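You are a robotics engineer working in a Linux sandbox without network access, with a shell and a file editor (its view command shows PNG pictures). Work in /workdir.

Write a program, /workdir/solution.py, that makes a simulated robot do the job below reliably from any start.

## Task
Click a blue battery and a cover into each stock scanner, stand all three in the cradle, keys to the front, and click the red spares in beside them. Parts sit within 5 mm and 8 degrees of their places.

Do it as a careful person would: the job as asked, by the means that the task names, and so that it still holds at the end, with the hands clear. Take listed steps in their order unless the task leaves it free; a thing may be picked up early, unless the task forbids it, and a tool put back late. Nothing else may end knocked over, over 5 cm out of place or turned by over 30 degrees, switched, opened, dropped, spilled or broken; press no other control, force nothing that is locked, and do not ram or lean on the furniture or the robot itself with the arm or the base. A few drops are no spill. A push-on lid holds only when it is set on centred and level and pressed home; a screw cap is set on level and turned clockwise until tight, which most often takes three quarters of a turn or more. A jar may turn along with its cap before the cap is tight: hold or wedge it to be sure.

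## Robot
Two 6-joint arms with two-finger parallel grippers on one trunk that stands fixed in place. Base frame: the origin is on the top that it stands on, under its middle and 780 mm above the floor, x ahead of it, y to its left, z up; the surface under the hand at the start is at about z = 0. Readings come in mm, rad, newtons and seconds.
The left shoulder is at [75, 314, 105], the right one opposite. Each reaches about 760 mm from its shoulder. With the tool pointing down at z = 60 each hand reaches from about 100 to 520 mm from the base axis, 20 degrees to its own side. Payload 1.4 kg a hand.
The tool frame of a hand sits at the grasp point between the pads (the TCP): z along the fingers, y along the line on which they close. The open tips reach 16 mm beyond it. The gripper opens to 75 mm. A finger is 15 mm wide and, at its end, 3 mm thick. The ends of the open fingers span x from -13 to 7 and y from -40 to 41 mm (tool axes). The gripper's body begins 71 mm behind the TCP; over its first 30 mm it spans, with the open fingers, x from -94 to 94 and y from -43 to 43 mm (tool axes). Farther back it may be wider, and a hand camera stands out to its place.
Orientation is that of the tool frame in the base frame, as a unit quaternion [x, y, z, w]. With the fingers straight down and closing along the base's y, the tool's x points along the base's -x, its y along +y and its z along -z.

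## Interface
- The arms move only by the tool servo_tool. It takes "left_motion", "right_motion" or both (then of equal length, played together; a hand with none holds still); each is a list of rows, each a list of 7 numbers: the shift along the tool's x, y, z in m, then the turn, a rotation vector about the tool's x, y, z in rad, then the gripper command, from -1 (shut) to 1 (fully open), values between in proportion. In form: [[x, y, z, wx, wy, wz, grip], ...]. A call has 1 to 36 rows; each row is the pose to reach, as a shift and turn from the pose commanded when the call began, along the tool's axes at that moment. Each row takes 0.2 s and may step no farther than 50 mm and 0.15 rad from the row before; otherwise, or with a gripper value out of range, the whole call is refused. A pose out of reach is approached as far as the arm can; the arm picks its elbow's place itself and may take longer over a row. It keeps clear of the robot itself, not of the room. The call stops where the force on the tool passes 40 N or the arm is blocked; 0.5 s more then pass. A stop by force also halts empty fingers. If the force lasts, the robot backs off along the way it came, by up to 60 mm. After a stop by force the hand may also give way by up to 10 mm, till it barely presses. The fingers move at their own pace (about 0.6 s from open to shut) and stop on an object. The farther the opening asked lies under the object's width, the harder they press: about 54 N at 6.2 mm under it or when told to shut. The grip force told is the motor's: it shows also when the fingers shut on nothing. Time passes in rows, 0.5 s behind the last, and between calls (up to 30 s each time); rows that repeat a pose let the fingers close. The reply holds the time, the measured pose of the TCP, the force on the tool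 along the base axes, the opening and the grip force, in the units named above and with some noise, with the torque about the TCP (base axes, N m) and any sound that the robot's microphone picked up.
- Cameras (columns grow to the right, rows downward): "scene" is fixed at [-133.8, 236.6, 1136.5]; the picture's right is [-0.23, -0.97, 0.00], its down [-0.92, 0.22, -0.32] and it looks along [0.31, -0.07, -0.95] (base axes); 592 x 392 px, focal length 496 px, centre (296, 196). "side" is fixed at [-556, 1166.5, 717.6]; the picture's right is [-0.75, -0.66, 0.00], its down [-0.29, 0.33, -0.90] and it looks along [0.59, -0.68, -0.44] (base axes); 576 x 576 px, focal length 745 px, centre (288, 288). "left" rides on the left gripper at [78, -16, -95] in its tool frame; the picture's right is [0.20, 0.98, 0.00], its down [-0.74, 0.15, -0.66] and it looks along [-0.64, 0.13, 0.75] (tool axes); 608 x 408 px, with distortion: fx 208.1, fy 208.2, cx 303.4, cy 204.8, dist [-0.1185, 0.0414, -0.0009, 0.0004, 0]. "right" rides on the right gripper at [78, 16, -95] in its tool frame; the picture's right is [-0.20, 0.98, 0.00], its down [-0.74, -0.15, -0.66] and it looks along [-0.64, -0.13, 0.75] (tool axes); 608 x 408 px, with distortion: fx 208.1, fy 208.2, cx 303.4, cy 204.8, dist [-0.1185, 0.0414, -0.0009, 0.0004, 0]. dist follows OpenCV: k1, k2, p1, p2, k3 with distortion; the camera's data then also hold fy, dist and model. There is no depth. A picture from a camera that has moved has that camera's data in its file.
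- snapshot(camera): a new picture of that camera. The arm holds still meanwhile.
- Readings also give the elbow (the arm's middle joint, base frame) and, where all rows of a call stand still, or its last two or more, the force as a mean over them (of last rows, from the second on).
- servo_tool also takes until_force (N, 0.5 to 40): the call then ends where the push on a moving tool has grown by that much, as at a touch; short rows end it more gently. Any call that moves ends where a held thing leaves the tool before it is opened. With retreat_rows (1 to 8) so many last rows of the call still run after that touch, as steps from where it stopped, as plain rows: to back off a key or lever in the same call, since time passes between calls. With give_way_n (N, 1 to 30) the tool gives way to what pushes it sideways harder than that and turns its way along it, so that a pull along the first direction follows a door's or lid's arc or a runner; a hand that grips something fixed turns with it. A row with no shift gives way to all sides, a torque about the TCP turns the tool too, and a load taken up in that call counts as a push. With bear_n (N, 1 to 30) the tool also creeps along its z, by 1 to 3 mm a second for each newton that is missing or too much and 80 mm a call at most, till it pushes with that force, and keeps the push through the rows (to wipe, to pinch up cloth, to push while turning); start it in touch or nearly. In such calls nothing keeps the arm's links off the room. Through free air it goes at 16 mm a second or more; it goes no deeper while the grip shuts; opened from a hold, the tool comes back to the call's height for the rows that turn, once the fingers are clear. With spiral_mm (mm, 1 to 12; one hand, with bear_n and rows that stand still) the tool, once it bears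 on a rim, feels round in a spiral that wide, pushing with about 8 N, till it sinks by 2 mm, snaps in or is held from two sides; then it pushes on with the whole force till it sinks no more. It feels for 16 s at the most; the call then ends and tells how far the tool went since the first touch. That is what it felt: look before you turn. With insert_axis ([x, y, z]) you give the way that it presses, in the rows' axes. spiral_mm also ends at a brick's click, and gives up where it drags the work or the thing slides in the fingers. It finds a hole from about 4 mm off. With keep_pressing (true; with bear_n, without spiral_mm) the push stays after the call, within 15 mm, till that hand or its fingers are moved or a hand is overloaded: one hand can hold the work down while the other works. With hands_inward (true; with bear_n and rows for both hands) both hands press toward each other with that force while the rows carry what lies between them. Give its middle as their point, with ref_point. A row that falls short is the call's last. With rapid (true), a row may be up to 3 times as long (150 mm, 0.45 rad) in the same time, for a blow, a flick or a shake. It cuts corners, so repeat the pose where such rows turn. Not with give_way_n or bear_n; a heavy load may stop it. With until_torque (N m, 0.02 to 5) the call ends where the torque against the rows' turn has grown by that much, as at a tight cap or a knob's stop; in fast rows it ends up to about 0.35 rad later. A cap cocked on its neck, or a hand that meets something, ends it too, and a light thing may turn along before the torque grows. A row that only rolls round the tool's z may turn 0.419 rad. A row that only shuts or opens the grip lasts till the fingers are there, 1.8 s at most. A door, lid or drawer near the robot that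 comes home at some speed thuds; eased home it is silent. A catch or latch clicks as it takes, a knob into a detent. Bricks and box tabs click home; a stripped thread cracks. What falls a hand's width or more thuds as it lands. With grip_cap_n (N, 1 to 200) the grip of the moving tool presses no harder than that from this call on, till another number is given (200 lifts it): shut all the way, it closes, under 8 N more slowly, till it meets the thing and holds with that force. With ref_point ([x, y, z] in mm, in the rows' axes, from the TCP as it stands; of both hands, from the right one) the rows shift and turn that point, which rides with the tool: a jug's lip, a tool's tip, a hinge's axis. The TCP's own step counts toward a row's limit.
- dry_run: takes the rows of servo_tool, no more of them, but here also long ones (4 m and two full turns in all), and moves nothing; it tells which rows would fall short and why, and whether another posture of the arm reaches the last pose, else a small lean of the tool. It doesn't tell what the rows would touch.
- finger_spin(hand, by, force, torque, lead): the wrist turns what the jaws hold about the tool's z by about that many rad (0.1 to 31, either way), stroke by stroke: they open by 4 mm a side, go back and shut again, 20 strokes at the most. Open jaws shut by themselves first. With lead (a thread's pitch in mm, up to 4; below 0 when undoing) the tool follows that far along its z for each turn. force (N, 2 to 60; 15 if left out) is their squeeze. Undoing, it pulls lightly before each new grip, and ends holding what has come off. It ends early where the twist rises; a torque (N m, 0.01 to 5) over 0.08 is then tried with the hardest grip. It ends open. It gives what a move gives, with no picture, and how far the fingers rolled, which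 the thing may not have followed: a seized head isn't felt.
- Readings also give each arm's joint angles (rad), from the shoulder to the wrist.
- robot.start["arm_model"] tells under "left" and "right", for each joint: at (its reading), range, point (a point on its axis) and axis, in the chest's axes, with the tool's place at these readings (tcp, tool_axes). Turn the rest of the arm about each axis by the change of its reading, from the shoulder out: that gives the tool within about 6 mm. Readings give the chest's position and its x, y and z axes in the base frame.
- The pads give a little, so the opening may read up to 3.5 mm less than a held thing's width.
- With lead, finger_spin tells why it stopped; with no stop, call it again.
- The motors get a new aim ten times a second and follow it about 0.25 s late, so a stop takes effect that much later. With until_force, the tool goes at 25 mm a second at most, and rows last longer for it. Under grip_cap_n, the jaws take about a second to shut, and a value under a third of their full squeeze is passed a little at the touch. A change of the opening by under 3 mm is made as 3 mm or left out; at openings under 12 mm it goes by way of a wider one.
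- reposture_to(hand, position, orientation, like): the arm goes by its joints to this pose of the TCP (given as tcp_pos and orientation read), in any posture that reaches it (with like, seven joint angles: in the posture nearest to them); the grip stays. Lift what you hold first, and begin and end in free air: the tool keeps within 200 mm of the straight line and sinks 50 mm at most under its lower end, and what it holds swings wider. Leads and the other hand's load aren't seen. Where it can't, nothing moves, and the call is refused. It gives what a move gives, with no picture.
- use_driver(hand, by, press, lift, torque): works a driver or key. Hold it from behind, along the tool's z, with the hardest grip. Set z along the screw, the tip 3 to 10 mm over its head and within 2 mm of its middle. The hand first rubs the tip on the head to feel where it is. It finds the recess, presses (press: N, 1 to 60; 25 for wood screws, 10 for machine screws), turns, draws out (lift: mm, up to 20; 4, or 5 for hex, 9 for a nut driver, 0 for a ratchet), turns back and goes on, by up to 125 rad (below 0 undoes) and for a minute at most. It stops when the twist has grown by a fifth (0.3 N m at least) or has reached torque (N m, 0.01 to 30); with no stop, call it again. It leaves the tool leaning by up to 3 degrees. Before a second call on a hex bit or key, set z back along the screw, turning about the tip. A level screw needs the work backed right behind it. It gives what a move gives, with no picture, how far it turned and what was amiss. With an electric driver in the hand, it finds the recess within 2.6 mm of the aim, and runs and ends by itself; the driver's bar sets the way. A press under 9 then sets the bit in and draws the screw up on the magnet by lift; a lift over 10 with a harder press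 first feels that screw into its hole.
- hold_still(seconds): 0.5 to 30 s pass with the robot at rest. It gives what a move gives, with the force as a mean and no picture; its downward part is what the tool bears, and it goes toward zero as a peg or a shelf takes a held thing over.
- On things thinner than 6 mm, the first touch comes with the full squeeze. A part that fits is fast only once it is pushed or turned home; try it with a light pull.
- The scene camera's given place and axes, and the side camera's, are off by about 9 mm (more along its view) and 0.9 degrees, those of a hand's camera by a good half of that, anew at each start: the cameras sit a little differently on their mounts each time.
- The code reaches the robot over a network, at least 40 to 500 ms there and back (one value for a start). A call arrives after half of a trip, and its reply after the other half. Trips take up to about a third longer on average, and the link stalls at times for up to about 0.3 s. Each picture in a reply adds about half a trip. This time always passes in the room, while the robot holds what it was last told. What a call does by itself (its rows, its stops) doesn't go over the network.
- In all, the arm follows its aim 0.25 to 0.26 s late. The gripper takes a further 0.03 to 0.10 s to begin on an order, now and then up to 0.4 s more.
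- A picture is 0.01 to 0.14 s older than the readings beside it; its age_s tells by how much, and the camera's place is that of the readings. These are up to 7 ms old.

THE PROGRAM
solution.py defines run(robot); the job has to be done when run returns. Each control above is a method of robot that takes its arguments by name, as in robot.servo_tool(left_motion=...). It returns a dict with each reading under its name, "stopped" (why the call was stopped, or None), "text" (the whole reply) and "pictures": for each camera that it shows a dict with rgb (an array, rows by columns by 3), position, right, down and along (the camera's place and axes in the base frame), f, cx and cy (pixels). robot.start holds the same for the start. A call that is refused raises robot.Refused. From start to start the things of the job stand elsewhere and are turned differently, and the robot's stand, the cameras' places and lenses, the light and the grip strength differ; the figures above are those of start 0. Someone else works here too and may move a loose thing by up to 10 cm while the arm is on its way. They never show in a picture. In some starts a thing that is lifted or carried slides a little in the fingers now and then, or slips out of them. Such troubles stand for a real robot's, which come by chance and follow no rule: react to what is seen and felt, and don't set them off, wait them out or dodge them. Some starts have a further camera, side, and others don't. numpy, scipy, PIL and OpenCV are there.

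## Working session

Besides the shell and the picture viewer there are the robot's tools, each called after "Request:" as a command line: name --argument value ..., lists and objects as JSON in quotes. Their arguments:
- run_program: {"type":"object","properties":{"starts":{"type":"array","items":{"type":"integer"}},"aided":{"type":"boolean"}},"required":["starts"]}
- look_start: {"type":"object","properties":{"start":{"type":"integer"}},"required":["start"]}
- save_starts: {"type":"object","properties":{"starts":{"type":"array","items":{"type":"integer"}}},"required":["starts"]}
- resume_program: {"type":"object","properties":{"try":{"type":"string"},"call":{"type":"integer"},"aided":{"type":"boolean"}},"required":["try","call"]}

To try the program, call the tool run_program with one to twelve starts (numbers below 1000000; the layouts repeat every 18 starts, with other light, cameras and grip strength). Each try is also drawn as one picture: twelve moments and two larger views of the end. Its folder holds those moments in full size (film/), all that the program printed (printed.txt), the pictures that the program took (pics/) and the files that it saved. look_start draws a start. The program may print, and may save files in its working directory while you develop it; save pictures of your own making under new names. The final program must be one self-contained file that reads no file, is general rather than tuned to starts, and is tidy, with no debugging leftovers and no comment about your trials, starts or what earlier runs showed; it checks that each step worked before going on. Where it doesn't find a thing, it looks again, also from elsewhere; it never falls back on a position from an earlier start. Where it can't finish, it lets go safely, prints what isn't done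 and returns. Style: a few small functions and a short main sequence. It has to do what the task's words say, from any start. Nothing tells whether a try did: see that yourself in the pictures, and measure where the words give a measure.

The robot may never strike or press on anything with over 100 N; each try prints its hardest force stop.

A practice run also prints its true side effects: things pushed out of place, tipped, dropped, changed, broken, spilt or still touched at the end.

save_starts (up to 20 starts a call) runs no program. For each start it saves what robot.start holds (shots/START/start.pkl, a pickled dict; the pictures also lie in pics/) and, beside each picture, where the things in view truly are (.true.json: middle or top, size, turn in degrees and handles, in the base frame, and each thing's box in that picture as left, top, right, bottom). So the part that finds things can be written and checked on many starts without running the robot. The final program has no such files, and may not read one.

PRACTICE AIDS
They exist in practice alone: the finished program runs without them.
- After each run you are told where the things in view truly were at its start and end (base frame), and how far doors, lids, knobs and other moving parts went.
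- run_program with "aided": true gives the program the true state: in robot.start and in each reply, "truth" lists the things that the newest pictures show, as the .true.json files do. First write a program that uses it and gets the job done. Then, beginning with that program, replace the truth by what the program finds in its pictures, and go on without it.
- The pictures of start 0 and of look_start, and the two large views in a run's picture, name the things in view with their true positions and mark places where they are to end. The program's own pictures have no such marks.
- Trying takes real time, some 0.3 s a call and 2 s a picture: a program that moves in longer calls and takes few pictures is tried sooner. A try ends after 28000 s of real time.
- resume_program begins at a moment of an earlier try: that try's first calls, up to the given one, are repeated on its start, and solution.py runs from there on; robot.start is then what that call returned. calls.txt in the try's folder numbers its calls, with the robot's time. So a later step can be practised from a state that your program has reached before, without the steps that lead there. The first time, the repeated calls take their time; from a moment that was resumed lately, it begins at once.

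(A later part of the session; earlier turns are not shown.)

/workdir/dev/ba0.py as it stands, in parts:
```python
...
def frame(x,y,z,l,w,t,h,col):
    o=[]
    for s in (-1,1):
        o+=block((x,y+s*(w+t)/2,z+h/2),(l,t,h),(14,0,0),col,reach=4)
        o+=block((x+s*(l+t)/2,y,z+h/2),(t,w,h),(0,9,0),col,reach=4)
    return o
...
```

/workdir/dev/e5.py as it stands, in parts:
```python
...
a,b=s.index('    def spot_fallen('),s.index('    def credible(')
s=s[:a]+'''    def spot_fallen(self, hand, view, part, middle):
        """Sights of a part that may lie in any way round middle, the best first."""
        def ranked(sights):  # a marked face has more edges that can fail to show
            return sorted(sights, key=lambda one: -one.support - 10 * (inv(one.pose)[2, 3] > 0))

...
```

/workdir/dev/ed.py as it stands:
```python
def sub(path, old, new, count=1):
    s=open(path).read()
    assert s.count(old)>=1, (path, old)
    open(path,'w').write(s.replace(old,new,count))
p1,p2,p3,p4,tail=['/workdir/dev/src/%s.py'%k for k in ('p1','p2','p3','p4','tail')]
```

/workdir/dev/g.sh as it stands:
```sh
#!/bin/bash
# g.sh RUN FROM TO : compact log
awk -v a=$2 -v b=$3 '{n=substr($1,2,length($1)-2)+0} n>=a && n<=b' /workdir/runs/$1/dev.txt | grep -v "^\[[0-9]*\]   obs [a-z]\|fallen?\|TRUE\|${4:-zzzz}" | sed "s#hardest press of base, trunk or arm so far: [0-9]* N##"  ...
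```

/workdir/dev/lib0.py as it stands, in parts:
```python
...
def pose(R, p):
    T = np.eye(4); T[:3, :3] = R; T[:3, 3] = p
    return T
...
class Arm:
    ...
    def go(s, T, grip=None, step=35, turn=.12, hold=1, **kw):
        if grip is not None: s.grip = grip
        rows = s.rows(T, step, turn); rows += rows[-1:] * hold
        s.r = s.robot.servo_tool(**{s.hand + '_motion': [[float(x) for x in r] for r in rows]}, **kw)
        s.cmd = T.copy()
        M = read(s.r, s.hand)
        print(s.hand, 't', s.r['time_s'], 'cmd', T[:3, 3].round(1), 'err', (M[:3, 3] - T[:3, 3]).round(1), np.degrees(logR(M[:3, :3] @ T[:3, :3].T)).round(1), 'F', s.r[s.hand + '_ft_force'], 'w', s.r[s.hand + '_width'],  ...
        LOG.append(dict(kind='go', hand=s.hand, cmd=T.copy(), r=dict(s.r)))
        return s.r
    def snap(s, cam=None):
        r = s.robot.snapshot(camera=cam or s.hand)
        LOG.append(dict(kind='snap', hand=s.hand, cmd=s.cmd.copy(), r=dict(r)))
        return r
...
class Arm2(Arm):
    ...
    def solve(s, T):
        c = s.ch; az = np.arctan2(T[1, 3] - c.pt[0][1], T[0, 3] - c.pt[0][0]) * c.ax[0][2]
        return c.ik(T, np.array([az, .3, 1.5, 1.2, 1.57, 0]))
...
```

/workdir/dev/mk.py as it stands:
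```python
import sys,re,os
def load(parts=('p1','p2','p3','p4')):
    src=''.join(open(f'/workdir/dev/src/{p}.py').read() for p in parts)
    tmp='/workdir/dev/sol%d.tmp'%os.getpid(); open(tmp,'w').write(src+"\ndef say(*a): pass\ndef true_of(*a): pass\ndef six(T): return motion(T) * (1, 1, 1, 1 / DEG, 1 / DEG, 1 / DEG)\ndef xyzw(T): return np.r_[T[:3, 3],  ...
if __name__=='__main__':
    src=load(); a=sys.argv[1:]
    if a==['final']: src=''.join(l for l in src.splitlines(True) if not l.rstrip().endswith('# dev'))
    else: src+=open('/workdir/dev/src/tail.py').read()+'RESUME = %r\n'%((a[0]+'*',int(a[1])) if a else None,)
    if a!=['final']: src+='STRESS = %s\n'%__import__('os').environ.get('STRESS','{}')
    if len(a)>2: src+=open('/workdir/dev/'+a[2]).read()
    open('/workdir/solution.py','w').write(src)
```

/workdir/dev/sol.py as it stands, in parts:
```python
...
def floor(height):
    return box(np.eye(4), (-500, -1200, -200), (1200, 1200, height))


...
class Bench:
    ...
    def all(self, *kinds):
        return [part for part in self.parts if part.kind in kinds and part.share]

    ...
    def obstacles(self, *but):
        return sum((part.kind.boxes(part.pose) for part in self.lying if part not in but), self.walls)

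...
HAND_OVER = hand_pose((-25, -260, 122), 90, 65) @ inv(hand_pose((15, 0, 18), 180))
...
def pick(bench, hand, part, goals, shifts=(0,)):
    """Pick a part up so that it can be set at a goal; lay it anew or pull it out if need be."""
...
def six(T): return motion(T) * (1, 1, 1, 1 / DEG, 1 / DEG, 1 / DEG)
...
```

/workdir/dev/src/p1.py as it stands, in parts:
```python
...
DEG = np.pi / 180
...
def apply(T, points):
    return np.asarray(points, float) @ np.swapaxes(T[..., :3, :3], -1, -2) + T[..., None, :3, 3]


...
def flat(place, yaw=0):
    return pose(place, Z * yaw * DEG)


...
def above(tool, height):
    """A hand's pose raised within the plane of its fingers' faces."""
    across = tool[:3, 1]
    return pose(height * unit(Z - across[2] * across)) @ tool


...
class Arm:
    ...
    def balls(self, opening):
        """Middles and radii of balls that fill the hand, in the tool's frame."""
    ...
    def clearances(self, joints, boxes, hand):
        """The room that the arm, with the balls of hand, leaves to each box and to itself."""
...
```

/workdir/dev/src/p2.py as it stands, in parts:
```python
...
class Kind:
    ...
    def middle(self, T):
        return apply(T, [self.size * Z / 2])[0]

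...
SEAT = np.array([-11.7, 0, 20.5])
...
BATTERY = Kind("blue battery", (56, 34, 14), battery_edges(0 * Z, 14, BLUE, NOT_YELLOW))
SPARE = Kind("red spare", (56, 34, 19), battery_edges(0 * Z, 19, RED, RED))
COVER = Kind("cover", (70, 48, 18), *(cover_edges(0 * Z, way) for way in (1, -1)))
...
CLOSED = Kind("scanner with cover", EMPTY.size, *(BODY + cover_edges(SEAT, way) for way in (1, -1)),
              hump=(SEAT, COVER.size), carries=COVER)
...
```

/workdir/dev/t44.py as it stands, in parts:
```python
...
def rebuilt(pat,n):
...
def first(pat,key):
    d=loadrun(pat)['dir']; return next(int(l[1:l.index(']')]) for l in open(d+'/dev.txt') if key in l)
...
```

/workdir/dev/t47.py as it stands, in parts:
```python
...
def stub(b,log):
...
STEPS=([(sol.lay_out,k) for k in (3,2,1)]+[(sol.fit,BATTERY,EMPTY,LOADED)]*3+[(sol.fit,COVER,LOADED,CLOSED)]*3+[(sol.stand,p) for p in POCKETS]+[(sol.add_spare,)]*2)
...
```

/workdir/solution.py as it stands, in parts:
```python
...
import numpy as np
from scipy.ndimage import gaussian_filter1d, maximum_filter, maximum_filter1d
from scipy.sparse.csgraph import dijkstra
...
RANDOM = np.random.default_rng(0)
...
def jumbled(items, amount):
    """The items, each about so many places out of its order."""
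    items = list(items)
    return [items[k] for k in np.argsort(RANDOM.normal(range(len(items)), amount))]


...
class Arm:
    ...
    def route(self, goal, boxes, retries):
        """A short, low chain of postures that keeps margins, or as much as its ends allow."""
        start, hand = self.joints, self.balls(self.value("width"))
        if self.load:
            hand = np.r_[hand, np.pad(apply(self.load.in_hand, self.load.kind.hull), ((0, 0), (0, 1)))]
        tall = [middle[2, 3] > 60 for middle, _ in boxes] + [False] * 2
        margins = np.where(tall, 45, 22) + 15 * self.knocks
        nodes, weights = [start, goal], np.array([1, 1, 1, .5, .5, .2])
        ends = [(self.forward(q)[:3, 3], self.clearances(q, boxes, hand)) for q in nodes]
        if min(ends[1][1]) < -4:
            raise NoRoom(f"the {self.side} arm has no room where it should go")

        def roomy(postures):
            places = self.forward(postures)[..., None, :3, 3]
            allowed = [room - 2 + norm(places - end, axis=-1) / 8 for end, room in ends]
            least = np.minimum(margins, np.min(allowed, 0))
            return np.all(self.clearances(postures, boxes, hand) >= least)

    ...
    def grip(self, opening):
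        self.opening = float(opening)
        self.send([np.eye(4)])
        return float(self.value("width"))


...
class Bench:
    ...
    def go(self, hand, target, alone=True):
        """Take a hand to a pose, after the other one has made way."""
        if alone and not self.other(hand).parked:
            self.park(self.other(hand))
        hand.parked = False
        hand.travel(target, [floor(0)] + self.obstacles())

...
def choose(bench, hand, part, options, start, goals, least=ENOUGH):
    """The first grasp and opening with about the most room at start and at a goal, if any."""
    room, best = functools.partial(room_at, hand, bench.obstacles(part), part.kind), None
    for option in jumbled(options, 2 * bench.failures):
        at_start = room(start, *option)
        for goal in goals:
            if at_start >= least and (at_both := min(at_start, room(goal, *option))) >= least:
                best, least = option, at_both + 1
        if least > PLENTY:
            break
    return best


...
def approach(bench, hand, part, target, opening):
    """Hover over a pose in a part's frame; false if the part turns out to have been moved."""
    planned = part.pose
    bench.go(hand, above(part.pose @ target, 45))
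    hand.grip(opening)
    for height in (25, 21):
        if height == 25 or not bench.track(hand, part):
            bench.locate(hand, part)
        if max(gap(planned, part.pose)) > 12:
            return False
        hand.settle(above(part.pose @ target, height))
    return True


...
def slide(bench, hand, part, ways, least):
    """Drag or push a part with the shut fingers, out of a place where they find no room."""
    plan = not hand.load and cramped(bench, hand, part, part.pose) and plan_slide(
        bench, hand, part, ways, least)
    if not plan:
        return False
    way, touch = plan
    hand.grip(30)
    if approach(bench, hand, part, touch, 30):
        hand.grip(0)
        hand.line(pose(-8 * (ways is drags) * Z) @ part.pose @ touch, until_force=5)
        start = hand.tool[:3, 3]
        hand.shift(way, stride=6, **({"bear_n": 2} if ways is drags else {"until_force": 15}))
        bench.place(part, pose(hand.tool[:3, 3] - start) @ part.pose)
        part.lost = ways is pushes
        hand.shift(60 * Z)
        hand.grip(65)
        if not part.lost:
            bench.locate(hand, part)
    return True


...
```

View /workdir/runs/032_start67/film.png

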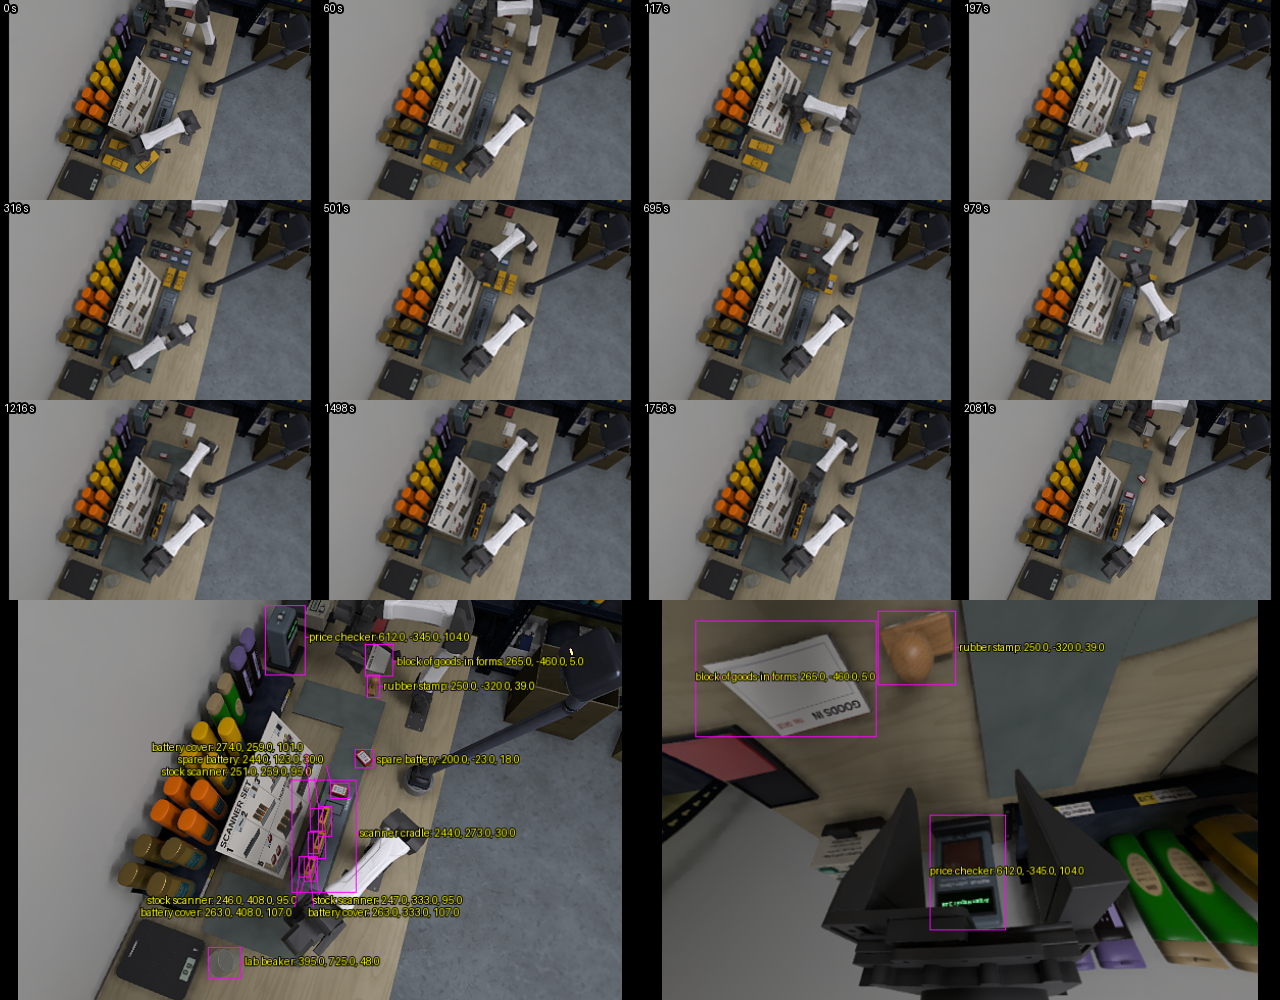

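View /workdir/runs/032_start75/film.png

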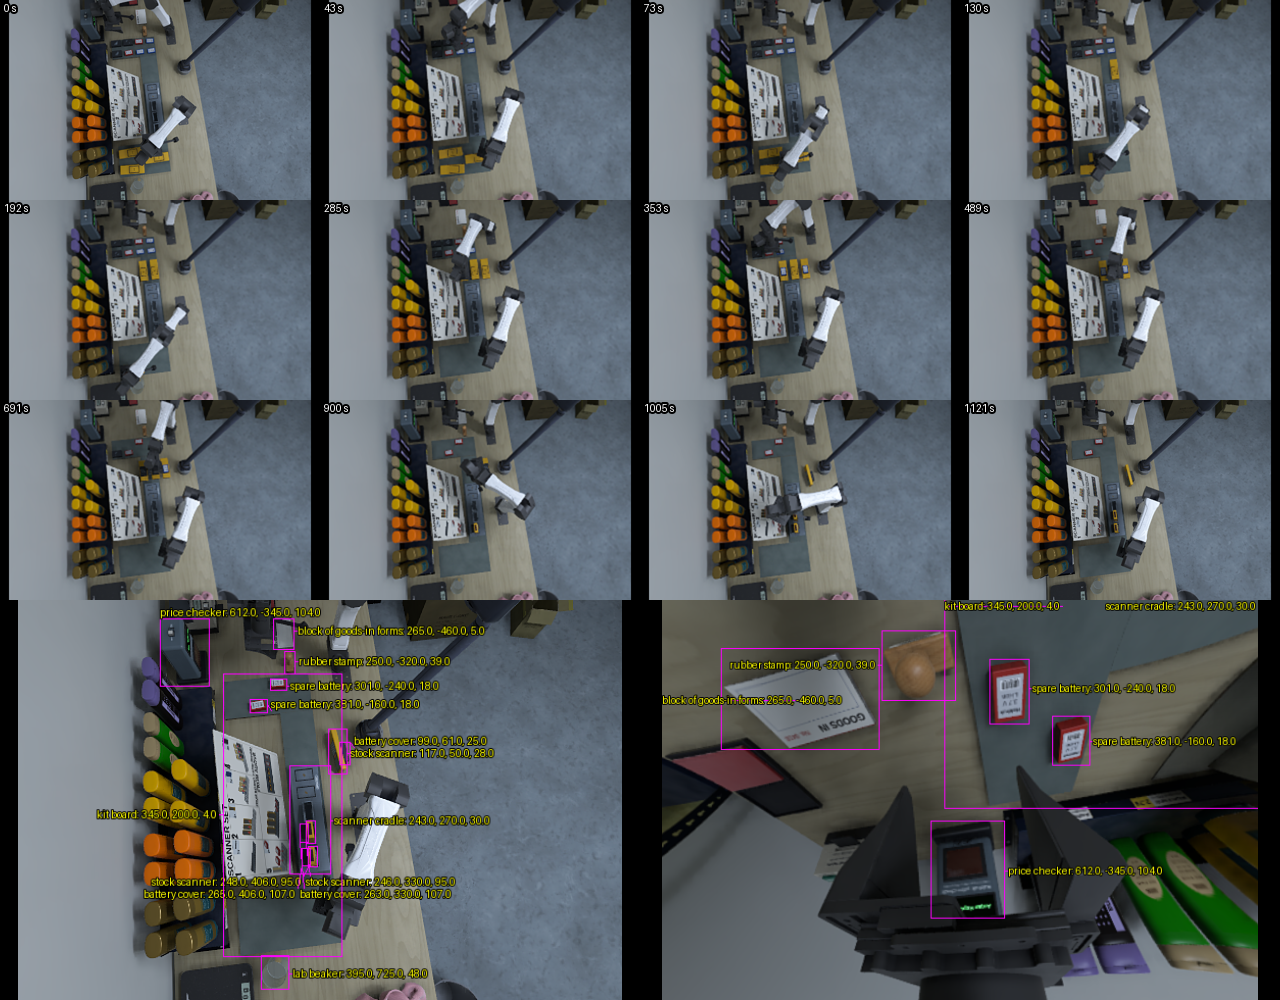

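```bash
cd /workdir; ls runs/*/log.pkl 2>/dev/null | wc -l; ls runs/*/log.pkl | head -40; du -sh runs shots dev; ls shots/0 shots/0/pics; df -h . | tail -1
```

```text
71
runs/003_start0/log.pkl
runs/004_start1/log.pkl
runs/004_start2/log.pkl
runs/004_start3/log.pkl
runs/004_start5/log.pkl
runs/005_start3/log.pkl
runs/006_start6/log.pkl
runs/007_start6/log.pkl
runs/008_start6/log.pkl
runs/011_start6/log.pkl
runs/012_start6/log.pkl
runs/013_start6/log.pkl
runs/015_start6/log.pkl
runs/016_start6/log.pkl
runs/017_start6/log.pkl
runs/018_start6/log.pkl
runs/019_start6/log.pkl
runs/020_start6/log.pkl
runs/021_start4/log.pkl
runs/021_start6/log.pkl
runs/022_start1/log.pkl
runs/022_start2/log.pkl
runs/022_start3/log.pkl
runs/022_start6/log.pkl
runs/023_start3/log.pkl
runs/024_start0/log.pkl
runs/024_start10/log.pkl
runs/024_start11/log.pkl
runs/024_start12/log.pkl
runs/024_start5/log.pkl
runs/024_start7/log.pkl
runs/024_start8/log.pkl
runs/024_start9/log.pkl
runs/025_start0/log.pkl
runs/025_start10/log.pkl
runs/025_start11/log.pkl
runs/025_start2/log.pkl
runs/025_start8/log.pkl
runs/025_start9/log.pkl
runs/026_start18/log.pkl
1.7G	runs
83M	shots
1.8M	dev
shots/0:
pics
start.pkl

shots/0/pics:
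000_left.json
000_left.png
000_left.true.json
000_right.json
000_right.png
000_right.true.json
000_scene.json
000_scene.png
000_scene.true.json
000_side.json
000_side.png
000_side.true.json
/dev/vda        252G  3.3G   78G   4% /
```

```bash
cd /workdir; tail -32 runs/032_start75/calls.txt | tr '\n' ';' | sed 's/servo_tool/m/g;s/snapshot/P/g'; echo; ls runs/*/log.pkl | tail -32 | tr '\n' ' '; echo; for d in runs/031_start* runs/028_start*; do echo -n "${d#runs/}: "; grep -h "^red spare" $d/printed.txt | sed 's/red spare//;s/ on [0-9]*//' | tr '\n' ';' | tr -s ' '; echo; done
```

```text
551 941.2 s P;552 943.3 s m;553 943.4 s P;554 948.5 s m;555 949.8 s m;556 951.4 s m;557 958.6 s m;558 968.8 s m;559 971.5 s m;560 972.5 s m;561 972.6 s P;562 981.4 s m;563 981.5 s P;564 989.5 s m;565 989.7 s P;566 1005.1 s m;567 1012.5 s m;568 1020.3 s m;569 1021.8 s m;570 1022.8 s m;571 1022.9 s P;572 1036.3 s m;573 1037.8 s m;574 1046.9 s m;575 1053.8 s m;576 1053.9 s P;577 1061.8 s m;578 1062.0 s P;579 1080.7 s m;580 1088.1 s m;581 1119.4 s m;582 1120.6 s m;
runs/026_start18/log.pkl runs/026_start20/log.pkl runs/026_start21/log.pkl runs/026_start24/log.pkl runs/027_start31/log.pkl runs/027_start32/log.pkl runs/027_start33/log.pkl runs/027_start35/log.pkl runs/027_start37/log.pkl runs/027_start39/log.pkl runs/028_start42/log.pkl runs/028_start43/log.pkl runs/028_start44/log.pkl runs/028_start45/log.pkl runs/028_start46/log.pkl runs/028_start47/log.pkl runs/028_start48/log.pkl runs/028_start49/log.pkl runs/028_start50/log.pkl runs/028_start51/log.pkl runs/028_start52/log.pkl runs/028_start53/log.pkl runs/031_start54/log.pkl runs/031_start55/log.pkl runs/031_start56/log.pkl runs/031_start58/log.pkl runs/031_start59/log.pkl runs/031_start60/log.pkl runs/031_start61/log.pkl runs/031_start63/log.pkl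 runs/031_start64/log.pkl runs/031_start65/log.pkl 
031_start54:  [ 310. -241.] True 14; [ 388. -160.] True 22;
031_start55:  [ 301. -291.] True 6; [ 380. -210.] True 14;
031_start56:  [ 297. -242.] True 14; [228. 181.] True 6;
031_start57:  [ 373. -233.] True 6; [ 376. -157.] True 6;
031_start58:  [ 322. -212.] True 14; [ 386. -154.] True 22;
031_start59:  [ 304. -247.] True 6; [ 384. -165.] True 6;
031_start60:  [ 298. -249.] True 14; [ 380. -171.] True 14;
031_start61:  [ 324. -241.] True 14; [ 403. -157.] True 14;
031_start62:  [315. -12.] True 22; [ 407. -177.] False 30; [ 407. -177.] False 30; [ 407. -177.] False 30; [215. -13.] True 22;
031_start63:  [ 315. -196.] True 22; [ 396. -156.] True 22;
031_start64:  [ 288. -234.] True 14; [ 382. -157.] True 6;
031_start65:  [ 290. -253.] True 6; [ 372. -176.] True 6;
028_start42:  [ 300. -251.] True 14; [ 383. -172.] True 22;
028_start43:  [ 325. -240.] True 14; [ 402. -157.] True 6;
028_start44:  [ 321. -235.] True 22; [ 397. -153.] True 14;
028_start45:  [ 343. -198.] True 30; [ 395. -158.] True 22;
028_start46:  [ 286. -229.] True 22; [ 380. -156.] True 22;
028_start47: 
028_start48:  [ 309. -238.] True 14; [ 387. -156.] False 30; [ 387. -156.] True 22;
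028_start49:  [ 294. -245.] True 14; [ 373. -162.] True 6;
028_start50:  [ 318. -243.] True 14; [ 397. -162.] True 14;
028_start51:  [ 304. -240.] True 22; [ 384. -160.] True 14;
028_start52:  [ 322. -241.] True 14; [ 399. -156.] True 6;
028_start53:  [ 291. -244.] True 22; [ 372. -166.] True 22;
```

```bash
cd /workdir/dev; W=150 ./g.sh 031_start62 705 862 "calibrate\|TOUCH" | grep -v "^\[[0-9]*\]     right" | head -90
```

```text
[707] locate red spare 0.75 64
[707]   obs REJECTED red spare [ 399.5 -154.6    4.6 -173.1] miss [-5.3 21.5  1.   0.9  0.5  5.3] chi 47
[707]   obs REJECTED red spare [ 399.5 -154.6    4.6 -173.1] miss [-5.3 21.5  1.   0.9  0.5  5.3] chi 47
[707] take right red spare [   0.     0.    28.8 -107.3  107.3   33.8] 67.0
[711] locate red spare 1.00 84
[716] track red spare 0.96
[719] grasp red spare 0 [ 0.1  0.3  0.5  0.2 -0.  -0. ]
[721] inhand red spare 0.93 48 [-0.1  0.3  0.5 -0.2  0.5 -0.1] 0.94 55 [-0.1  2.7 -0.3  0.3  0.1 -0.4]
[723] inhand red spare 0.74 32 [-0.1  0.4  0.5 -0.3  0.2  0.2] 0.69 25 [-0.2  2.5 -0.4 -0.2 -0.2 -0.7]
[726] inhand red spare 0.77 35 [-0.1  0.4  0.5 -0.2  0.1  0.2] 0.81 41 [-0.1  1.3  0.2  0.   0.2  0.2]
[726] locate cradle 0.89 122
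[732] inhand red spare 0.73 30 [-0.1  0.4  0.5 -0.2  0.1  0.1] 0.75 35 [-0.1  1.2  0.2  0.1  0.3  0.3]
[732] track cradle 0.77
[735] inhand red spare 0.80 36 [-0.   0.4  0.5 -0.2  0.1  0.1] 0.79 38 [-0.1  1.4  0.1  0.   0.2 -0.1]
[735] track cradle 0.67
[741] inhand red spare 0.84 42 [-0.1  0.2  0.7  0.2  0.4  0.1] 0.86 48 [-0.2  1.3  0.3  0.7  0.7  0.5]
[741] track cradle 0.51
[746] over [ 1.   0.7  8.8  0.  -0.1  0. ]
[747] touch [-0.6  0.3  4.4  0.3 -0.1  0.1]
[748] spiral [-3.6  0.3  3.   0.9 -4.6 -1.4]
[749] pressed [-3.8  0.1  1.8  0.8 -4.6 -1.3]
[750] spiral [-2.8  0.3  3.   2.1 -3.7 -0.8]
[751] pressed [-3.4  0.3 -0.5  2.8 -3.9 -0.9]
[752] pressed [-4.8 -1.5 -9.1  3.1 -3.9 -0.8]
[754] TROUBLE the red spare does not click
[755] STEP add_spare
[757] inhand red spare 0.59 12 [-0.1  0.1  1.9 -0.2  0.5 -1.3] 0.69 26 [-0.3  0.1  0.9 -3.5  0.8 -1. ]
[757] locate cradle 0.89 120
[760] inhand red spare 0.62 14 [-0.1  0.1  2.  -0.2  0.5 -1.3] 0.80 31 [-0.2 -0.3  1.2 -3.4  0.5 -1.5]
[760] track cradle 0.75
[766] inhand red spare 0.64 16 [ 0.   0.   2.  -0.1  0.4 -1.4] 0.72 27 [-0.3 -0.3  0.9 -4.   0.8 -1.1]
[766] track cradle 0.63
[771] inhand red spare 0.64 17 [-0.1  0.1  1.7 -0.8  0.1 -0.9] 0.85 40 [-0.6  1.3  0.6 -2.9  0.7 -1.4]
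[771] track cradle 0.52
[775] over [-0.5  0.2  8.4  0.1  0.3 -0.1]
[776] touch [-1.7  1.3  7.2  0.3  0.4  0. ]
[777] spiral [ 0.5  0.   2.   6.2 -2.3 -0.2]
[778] pressed [-0.5  0.1  0.9  7.  -2.3  0. ]
[779] spiral [-1.   0.1  1.1  6.8 -2.8 -0.9]
[780] pressed [-1.5  1.2 -2.8  8.  -2.8 -1.1]
[781] pressed [-1.2  4.6 -0.1 10.5 -2.6 -1. ]
[783] TROUBLE the red spare does not click
[783] STEP add_spare
[785] inhand red spare 0.24 -29 [-0.2 -0.1  0.2 -0.2  0.1  0.4] 0.47 20 [  3.3   4.3  -1.8 -16.3   0.7  -1.4]
[785] locate cradle 0.94 123
[791] inhand red spare 0.25 7 [ 0.1 -0.2  5.8 -0.1  0.6 -0.6] 0.30 18 [ -0.7   5.7  -2.3 -15.6   0.7  -1.3]
[791] track cradle 0.72
[794] inhand red spare 0.25 7 [ 0.2 -0.   5.7 -0.1  0.7 -0.4] 0.55 23 [ -1.6   6.8  -2.8 -15.5   0.5  -1.3]
[794] track cradle 0.59
[800] inhand red spare 0.37 -12 [-0.3 -0.3  0.3  0.2  0.4 -0.6] 0.44 18 [  2.   10.1  -4.3 -14.2   0.8  -1.3]
[800] track cradle 0.59
[801] over [ 0.3  0.1  8.1 -0.  -0.3 -0.2]
[802] touch [ 1.1  3.9  0.8  0.9 -0.  -0.1]
[803] pressed [ 0.7  3.7 -1.8  1.5 -0.1 -0. ]
[804] spiral [-2.   4.8 -1.1  1.7 -0.3  0.7]
[805] pressed [-2.7  4.8 -3.6  2.2 -0.2  0. ]
[806] pressed [ -3.6   3.9 -10.    2.7  -0.   -0.1]
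[808] TROUBLE the red spare does not click
[811] inhand red spare 0.08 -49 [ 0.2  0.   0.4 -0.  -0.  -0.2] 0.15 -33 [-0.4 -2.4  1.4 -4.4 -0.6 -1.8]
[814] put [218.2 -11.8   8.9 -58.6] [  0.   0. 100.] [ 0.2  0.6 -1.   0.1 -0.1  0.1]
[817] locate red spare 0.96 80
[817] STEP add_spare
[817] take right red spare [   0.     0.    28.8 -107.3  107.3   33.8] 67.0
[820] locate red spare 0.98 82
[825] track red spare 0.96
[828] grasp red spare 0 [ 0.6  0.1  0.6 -0.  -0.1  0. ]
[830] inhand red spare 0.96 55 [ 0.2  0.1  0.5  0.3 -0.2 -0.3] 0.92 54 [ 0.2  0.7  0.3  0.5 -0.3 -0.6]
[832] inhand red spare 0.56 16 [ 0.1  0.1  0.5  0.3 -0.3 -0.4] 0.93 28 [ -1.3   2.1  -7.3 -20.9   0.2  -0.2]
[834] inhand red spare 0.82 43 [ 0.1 -0.1  0.5  0.3 -0.2 -0.6] 0.86 47 [ 0.1 -0.2  0.5  0.3 -0.3 -0.9]
[834] locate cradle 0.87 116
[838] inhand red spare 0.78 38 [ 0.1 -0.1  0.5  0.3 -0.2 -0.5] 0.80 41 [ 0.1 -0.2  0.6  0.3 -0.4 -0.9]
[838] track cradle 0.80
[844] inhand red spare 0.71 30 [ 0.1  0.   0.5  0.2 -0.2 -0.6] 0.71 31 [ 0.1  0.2  0.4  0.3 -0.3 -1.1]
[844] track cradle 0.54
[850] inhand red spare 0.88 50 [-0.1  0.   0.6  0.6  0.1 -0.3] 0.85 47 [-0.1  0.5  0.5  1.  -0.  -0.6]
[850] track cradle 0.49
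[853] over [-0.3 -0.   8.2 -0.  -0.2 -0.1]
[854] touch [-0.8  0.6  5.6  0.1 -0.  -0.2]
[855] spiral [-1.4  2.7  2.7 -0.2 -0.8 -0.4]
[856] pressed [-1.7  2.3  0.2  0.3 -0.9 -0.3]
[857] spiral [-2.   2.5  1.  -0.3 -1.2 -1.2]
[858] pressed [-2.8  2.1 -2.5  0.2 -0.8 -1. ]
[861] STEP clear_away
```

```bash
cd /workdir/dev; export PYTHONPATH=.:$PYTHONPATH OMP_NUM_THREADS=1; cat t44.py | head -30; cat > t81.py <<'EOF'
# 032_start75 offline: closed scanner on its side near the mast; routes are planned too
from t47 import *
pat=sys.argv[1]; b=rebuilt(pat,first(pat,'STEP lay_out')); log=[]; real_take=sol.take; stub(b,log)
for s in STEPS[:11]: s[0](b,*s[1:])
part=b.all(CLOSED)[0]
for flip in (0,1):
  for dx,dy in ((0,0),(-10,0),(0,-15),(8,10)):
    R=flat(0*Z,96+180*flip)@pose(turn=X*(1-2*flip)*-98*DEG)
    R[:3,3]+=np.array([117+dx,50+dy,28])-CLOSED.middle(R)
    part.pose=R; part.astray=True; part.in_hand=None
    for h in b.hands: h.load=None
    def take(bench,hand,part,grasp,opening):
        t=above(part.pose@grasp,45); j,miss=hand.solve(t); bx=[floor(0)]+bench.obstacles()
        c=hand.clearances(j,bx,hand.balls(75)); k=c.argmin()
        print(flip,dx,dy,'cover at',apply(R,[SEAT+9*Z])[0].round(),hand.side,six(grasp).round(),'miss %.1f'%miss,j.round(2),'room %.1f'%c[k],bx[k][0][:3,3].round() if k<len(bx) else k-len(bx))
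        raise StopIteration
    sol.take=take
    try: sol.pick(b,b.right,part,[b.frame@HAND_OVER],(15,30))
    except StopIteration: pass
    except Trouble as e: print(e)
EOF
timeout 500 python3 t81.py 031_start54
```

```text
# planning test on the maps of old runs: rebuild a bench from part poses
from dv import *
import sys,sol
last=[None]
def _say(*a):
    last[0]=a; print('   ',*a[:2],*(a[2:] if a[0]!='pull' else ()))
sol.say=_say
def rebuilt(pat,n):
    L=loadrun(pat); st=L['states'][n]
    b=Bench(types.SimpleNamespace(start=L['start']))
    for p in st['parts']:
        if p['kind'][1]=='CARD': continue
        q=b.add(globals()[p['kind'][1]],np.float64(p['pose'])); q.pose=np.float64(p['pose']); q.share=p['share']
    b.fence()
    for h,d in zip(b.hands,st['hands']): h.errors=d['errors']
    return b
def first(pat,key):
    d=loadrun(pat)['dir']; return next(int(l[1:l.index(']')]) for l in open(d+'/dev.txt') if key in l)
if __name__=='__main__':
  for d in sorted(glob.glob('/workdir/runs/'+sys.argv[1])):
    pat=d.split('/')[-1]; b=rebuilt(pat,first(pat,'STEP lay_out')); print(pat); t=time.time()
    def take(bench,hand,part,grasp,opening):
        hand.load=part; hand.as_gripped=part.in_hand=inv(grasp); print('    take',hand.side,part.kind.name,xyzw(part.pose).round(),grasp[:3,3].round(),round(heading(-grasp[:3,0])),round(np.arccos(-grasp[2,2])/DEG),'%.1f s'%(time.time()-t)); return True
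    def put(bench,hand,places):
        part,place=hand.load,roomiest(bench,hand,places)
        if place is None: return False
        print('      put',xyzw(place).round()); hand.load=None; part.in_hand=None; part.pose=place; return True
    def approach(bench,hand,part,*a): part.pose=part.pose@pose(last[0][1]); return False
    sol.take,sol.put,sol.approach=take,put,approach
    for h in b.hands: h.grip=lambda *a:0
0 0 0 cover at [99. 36. 25.] right [ 45. -12.  10.   0. 127. 127.] miss 0.0 [ 1.53  0.66  1.11  1.35  1.71 -0.14] room 9.4 [-25.   0. 450.]
0 -10 0 cover at [89. 36. 25.] right [ 45. -15.  10.  49.  94.  94.] miss 0.0 [ 1.47 -0.1   2.35 -0.08  1.48 -0.23] room -5.5 [-25.   0. 450.]
0 0 -15 cover at [99. 21. 25.] right [ 45. -12.  10.   0. 127. 127.] miss 0.0 [ 1.53  0.59  1.23  1.3   1.71 -0.15] room 11.7 [-25.   0. 450.]
0 8 10 cover at [107.  46.  25.] right [ 45. -12.  10.   0. 127. 127.] miss 0.0 [ 1.52  0.71  1.03  1.38  1.71 -0.16] room 14.2 [-25.   0. 450.]
1 0 0 cover at [97. 60. 25.] right [45. 12. 10. 90. -0. -0.] miss 0.0 [ 1.5   0.29  1.66  1.17  1.71 -0.18] room 6.3 [-25.   0. 450.]
1 -10 0 cover at [87. 60. 25.] right [ 45.  13.  10.  89. -16. -16.] miss 0.0 [ 1.5  -0.03  2.02  0.78  1.64 -0.22] room -9.7 [-25.   0. 450.]
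1 0 -15 cover at [97. 45. 25.] right [45. 12. 10. 90. -0. -0.] miss 0.0 [ 1.49  0.23  1.73  1.15  1.71 -0.19] room 2.2 [-25.   0. 450.]
1 8 10 cover at [105.  70.  25.] right [45. 12. 10. 90. -0. -0.] miss 0.0 [ 1.47  0.33  1.61  1.18  1.71 -0.2 ] room 14.3 [-25.   0. 450.]
```

```bash
cd /workdir/dev; export PYTHONPATH=.:$PYTHONPATH OMP_NUM_THREADS=1; cat > e.py <<'EOF'
from ed import *
sub(p1, "from scipy.ndimage import gaussian_filter1d, maximum_filter, maximum_filter1d", "from scipy.ndimage import gaussian_filter1d, maximum_filter1d")
sub(p1, "if min(ends[1][1]) < -4:", "if min(ends[1][1]) < -6:")
sub(p4, '''    planned = part.pose
    bench.go(hand, above(part.pose @ target, 45))
''', '''    planned = part.pose
    if opening < hand.opening:
        hand.grip(opening)
    bench.go(hand, above(part.pose @ target, 45))
''')
sub(p4, '''    for option in jumbled(options, 2 * bench.failures):
        at_start''', '''    for option in jumbled(options, 2 * bench.failures):
        if RANDOM.random() < min(.5, (bench.failures - 2) / 6):  # so as not to repeat what fails
            continue
        at_start''')
sub(p4, '''    hand.grip(30)
    if approach(''', '''    if approach(''')
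EOF
python3 e.py; python3 mk.py; python3 -m py_compile ../solution.py
```

```text
(no output)
```

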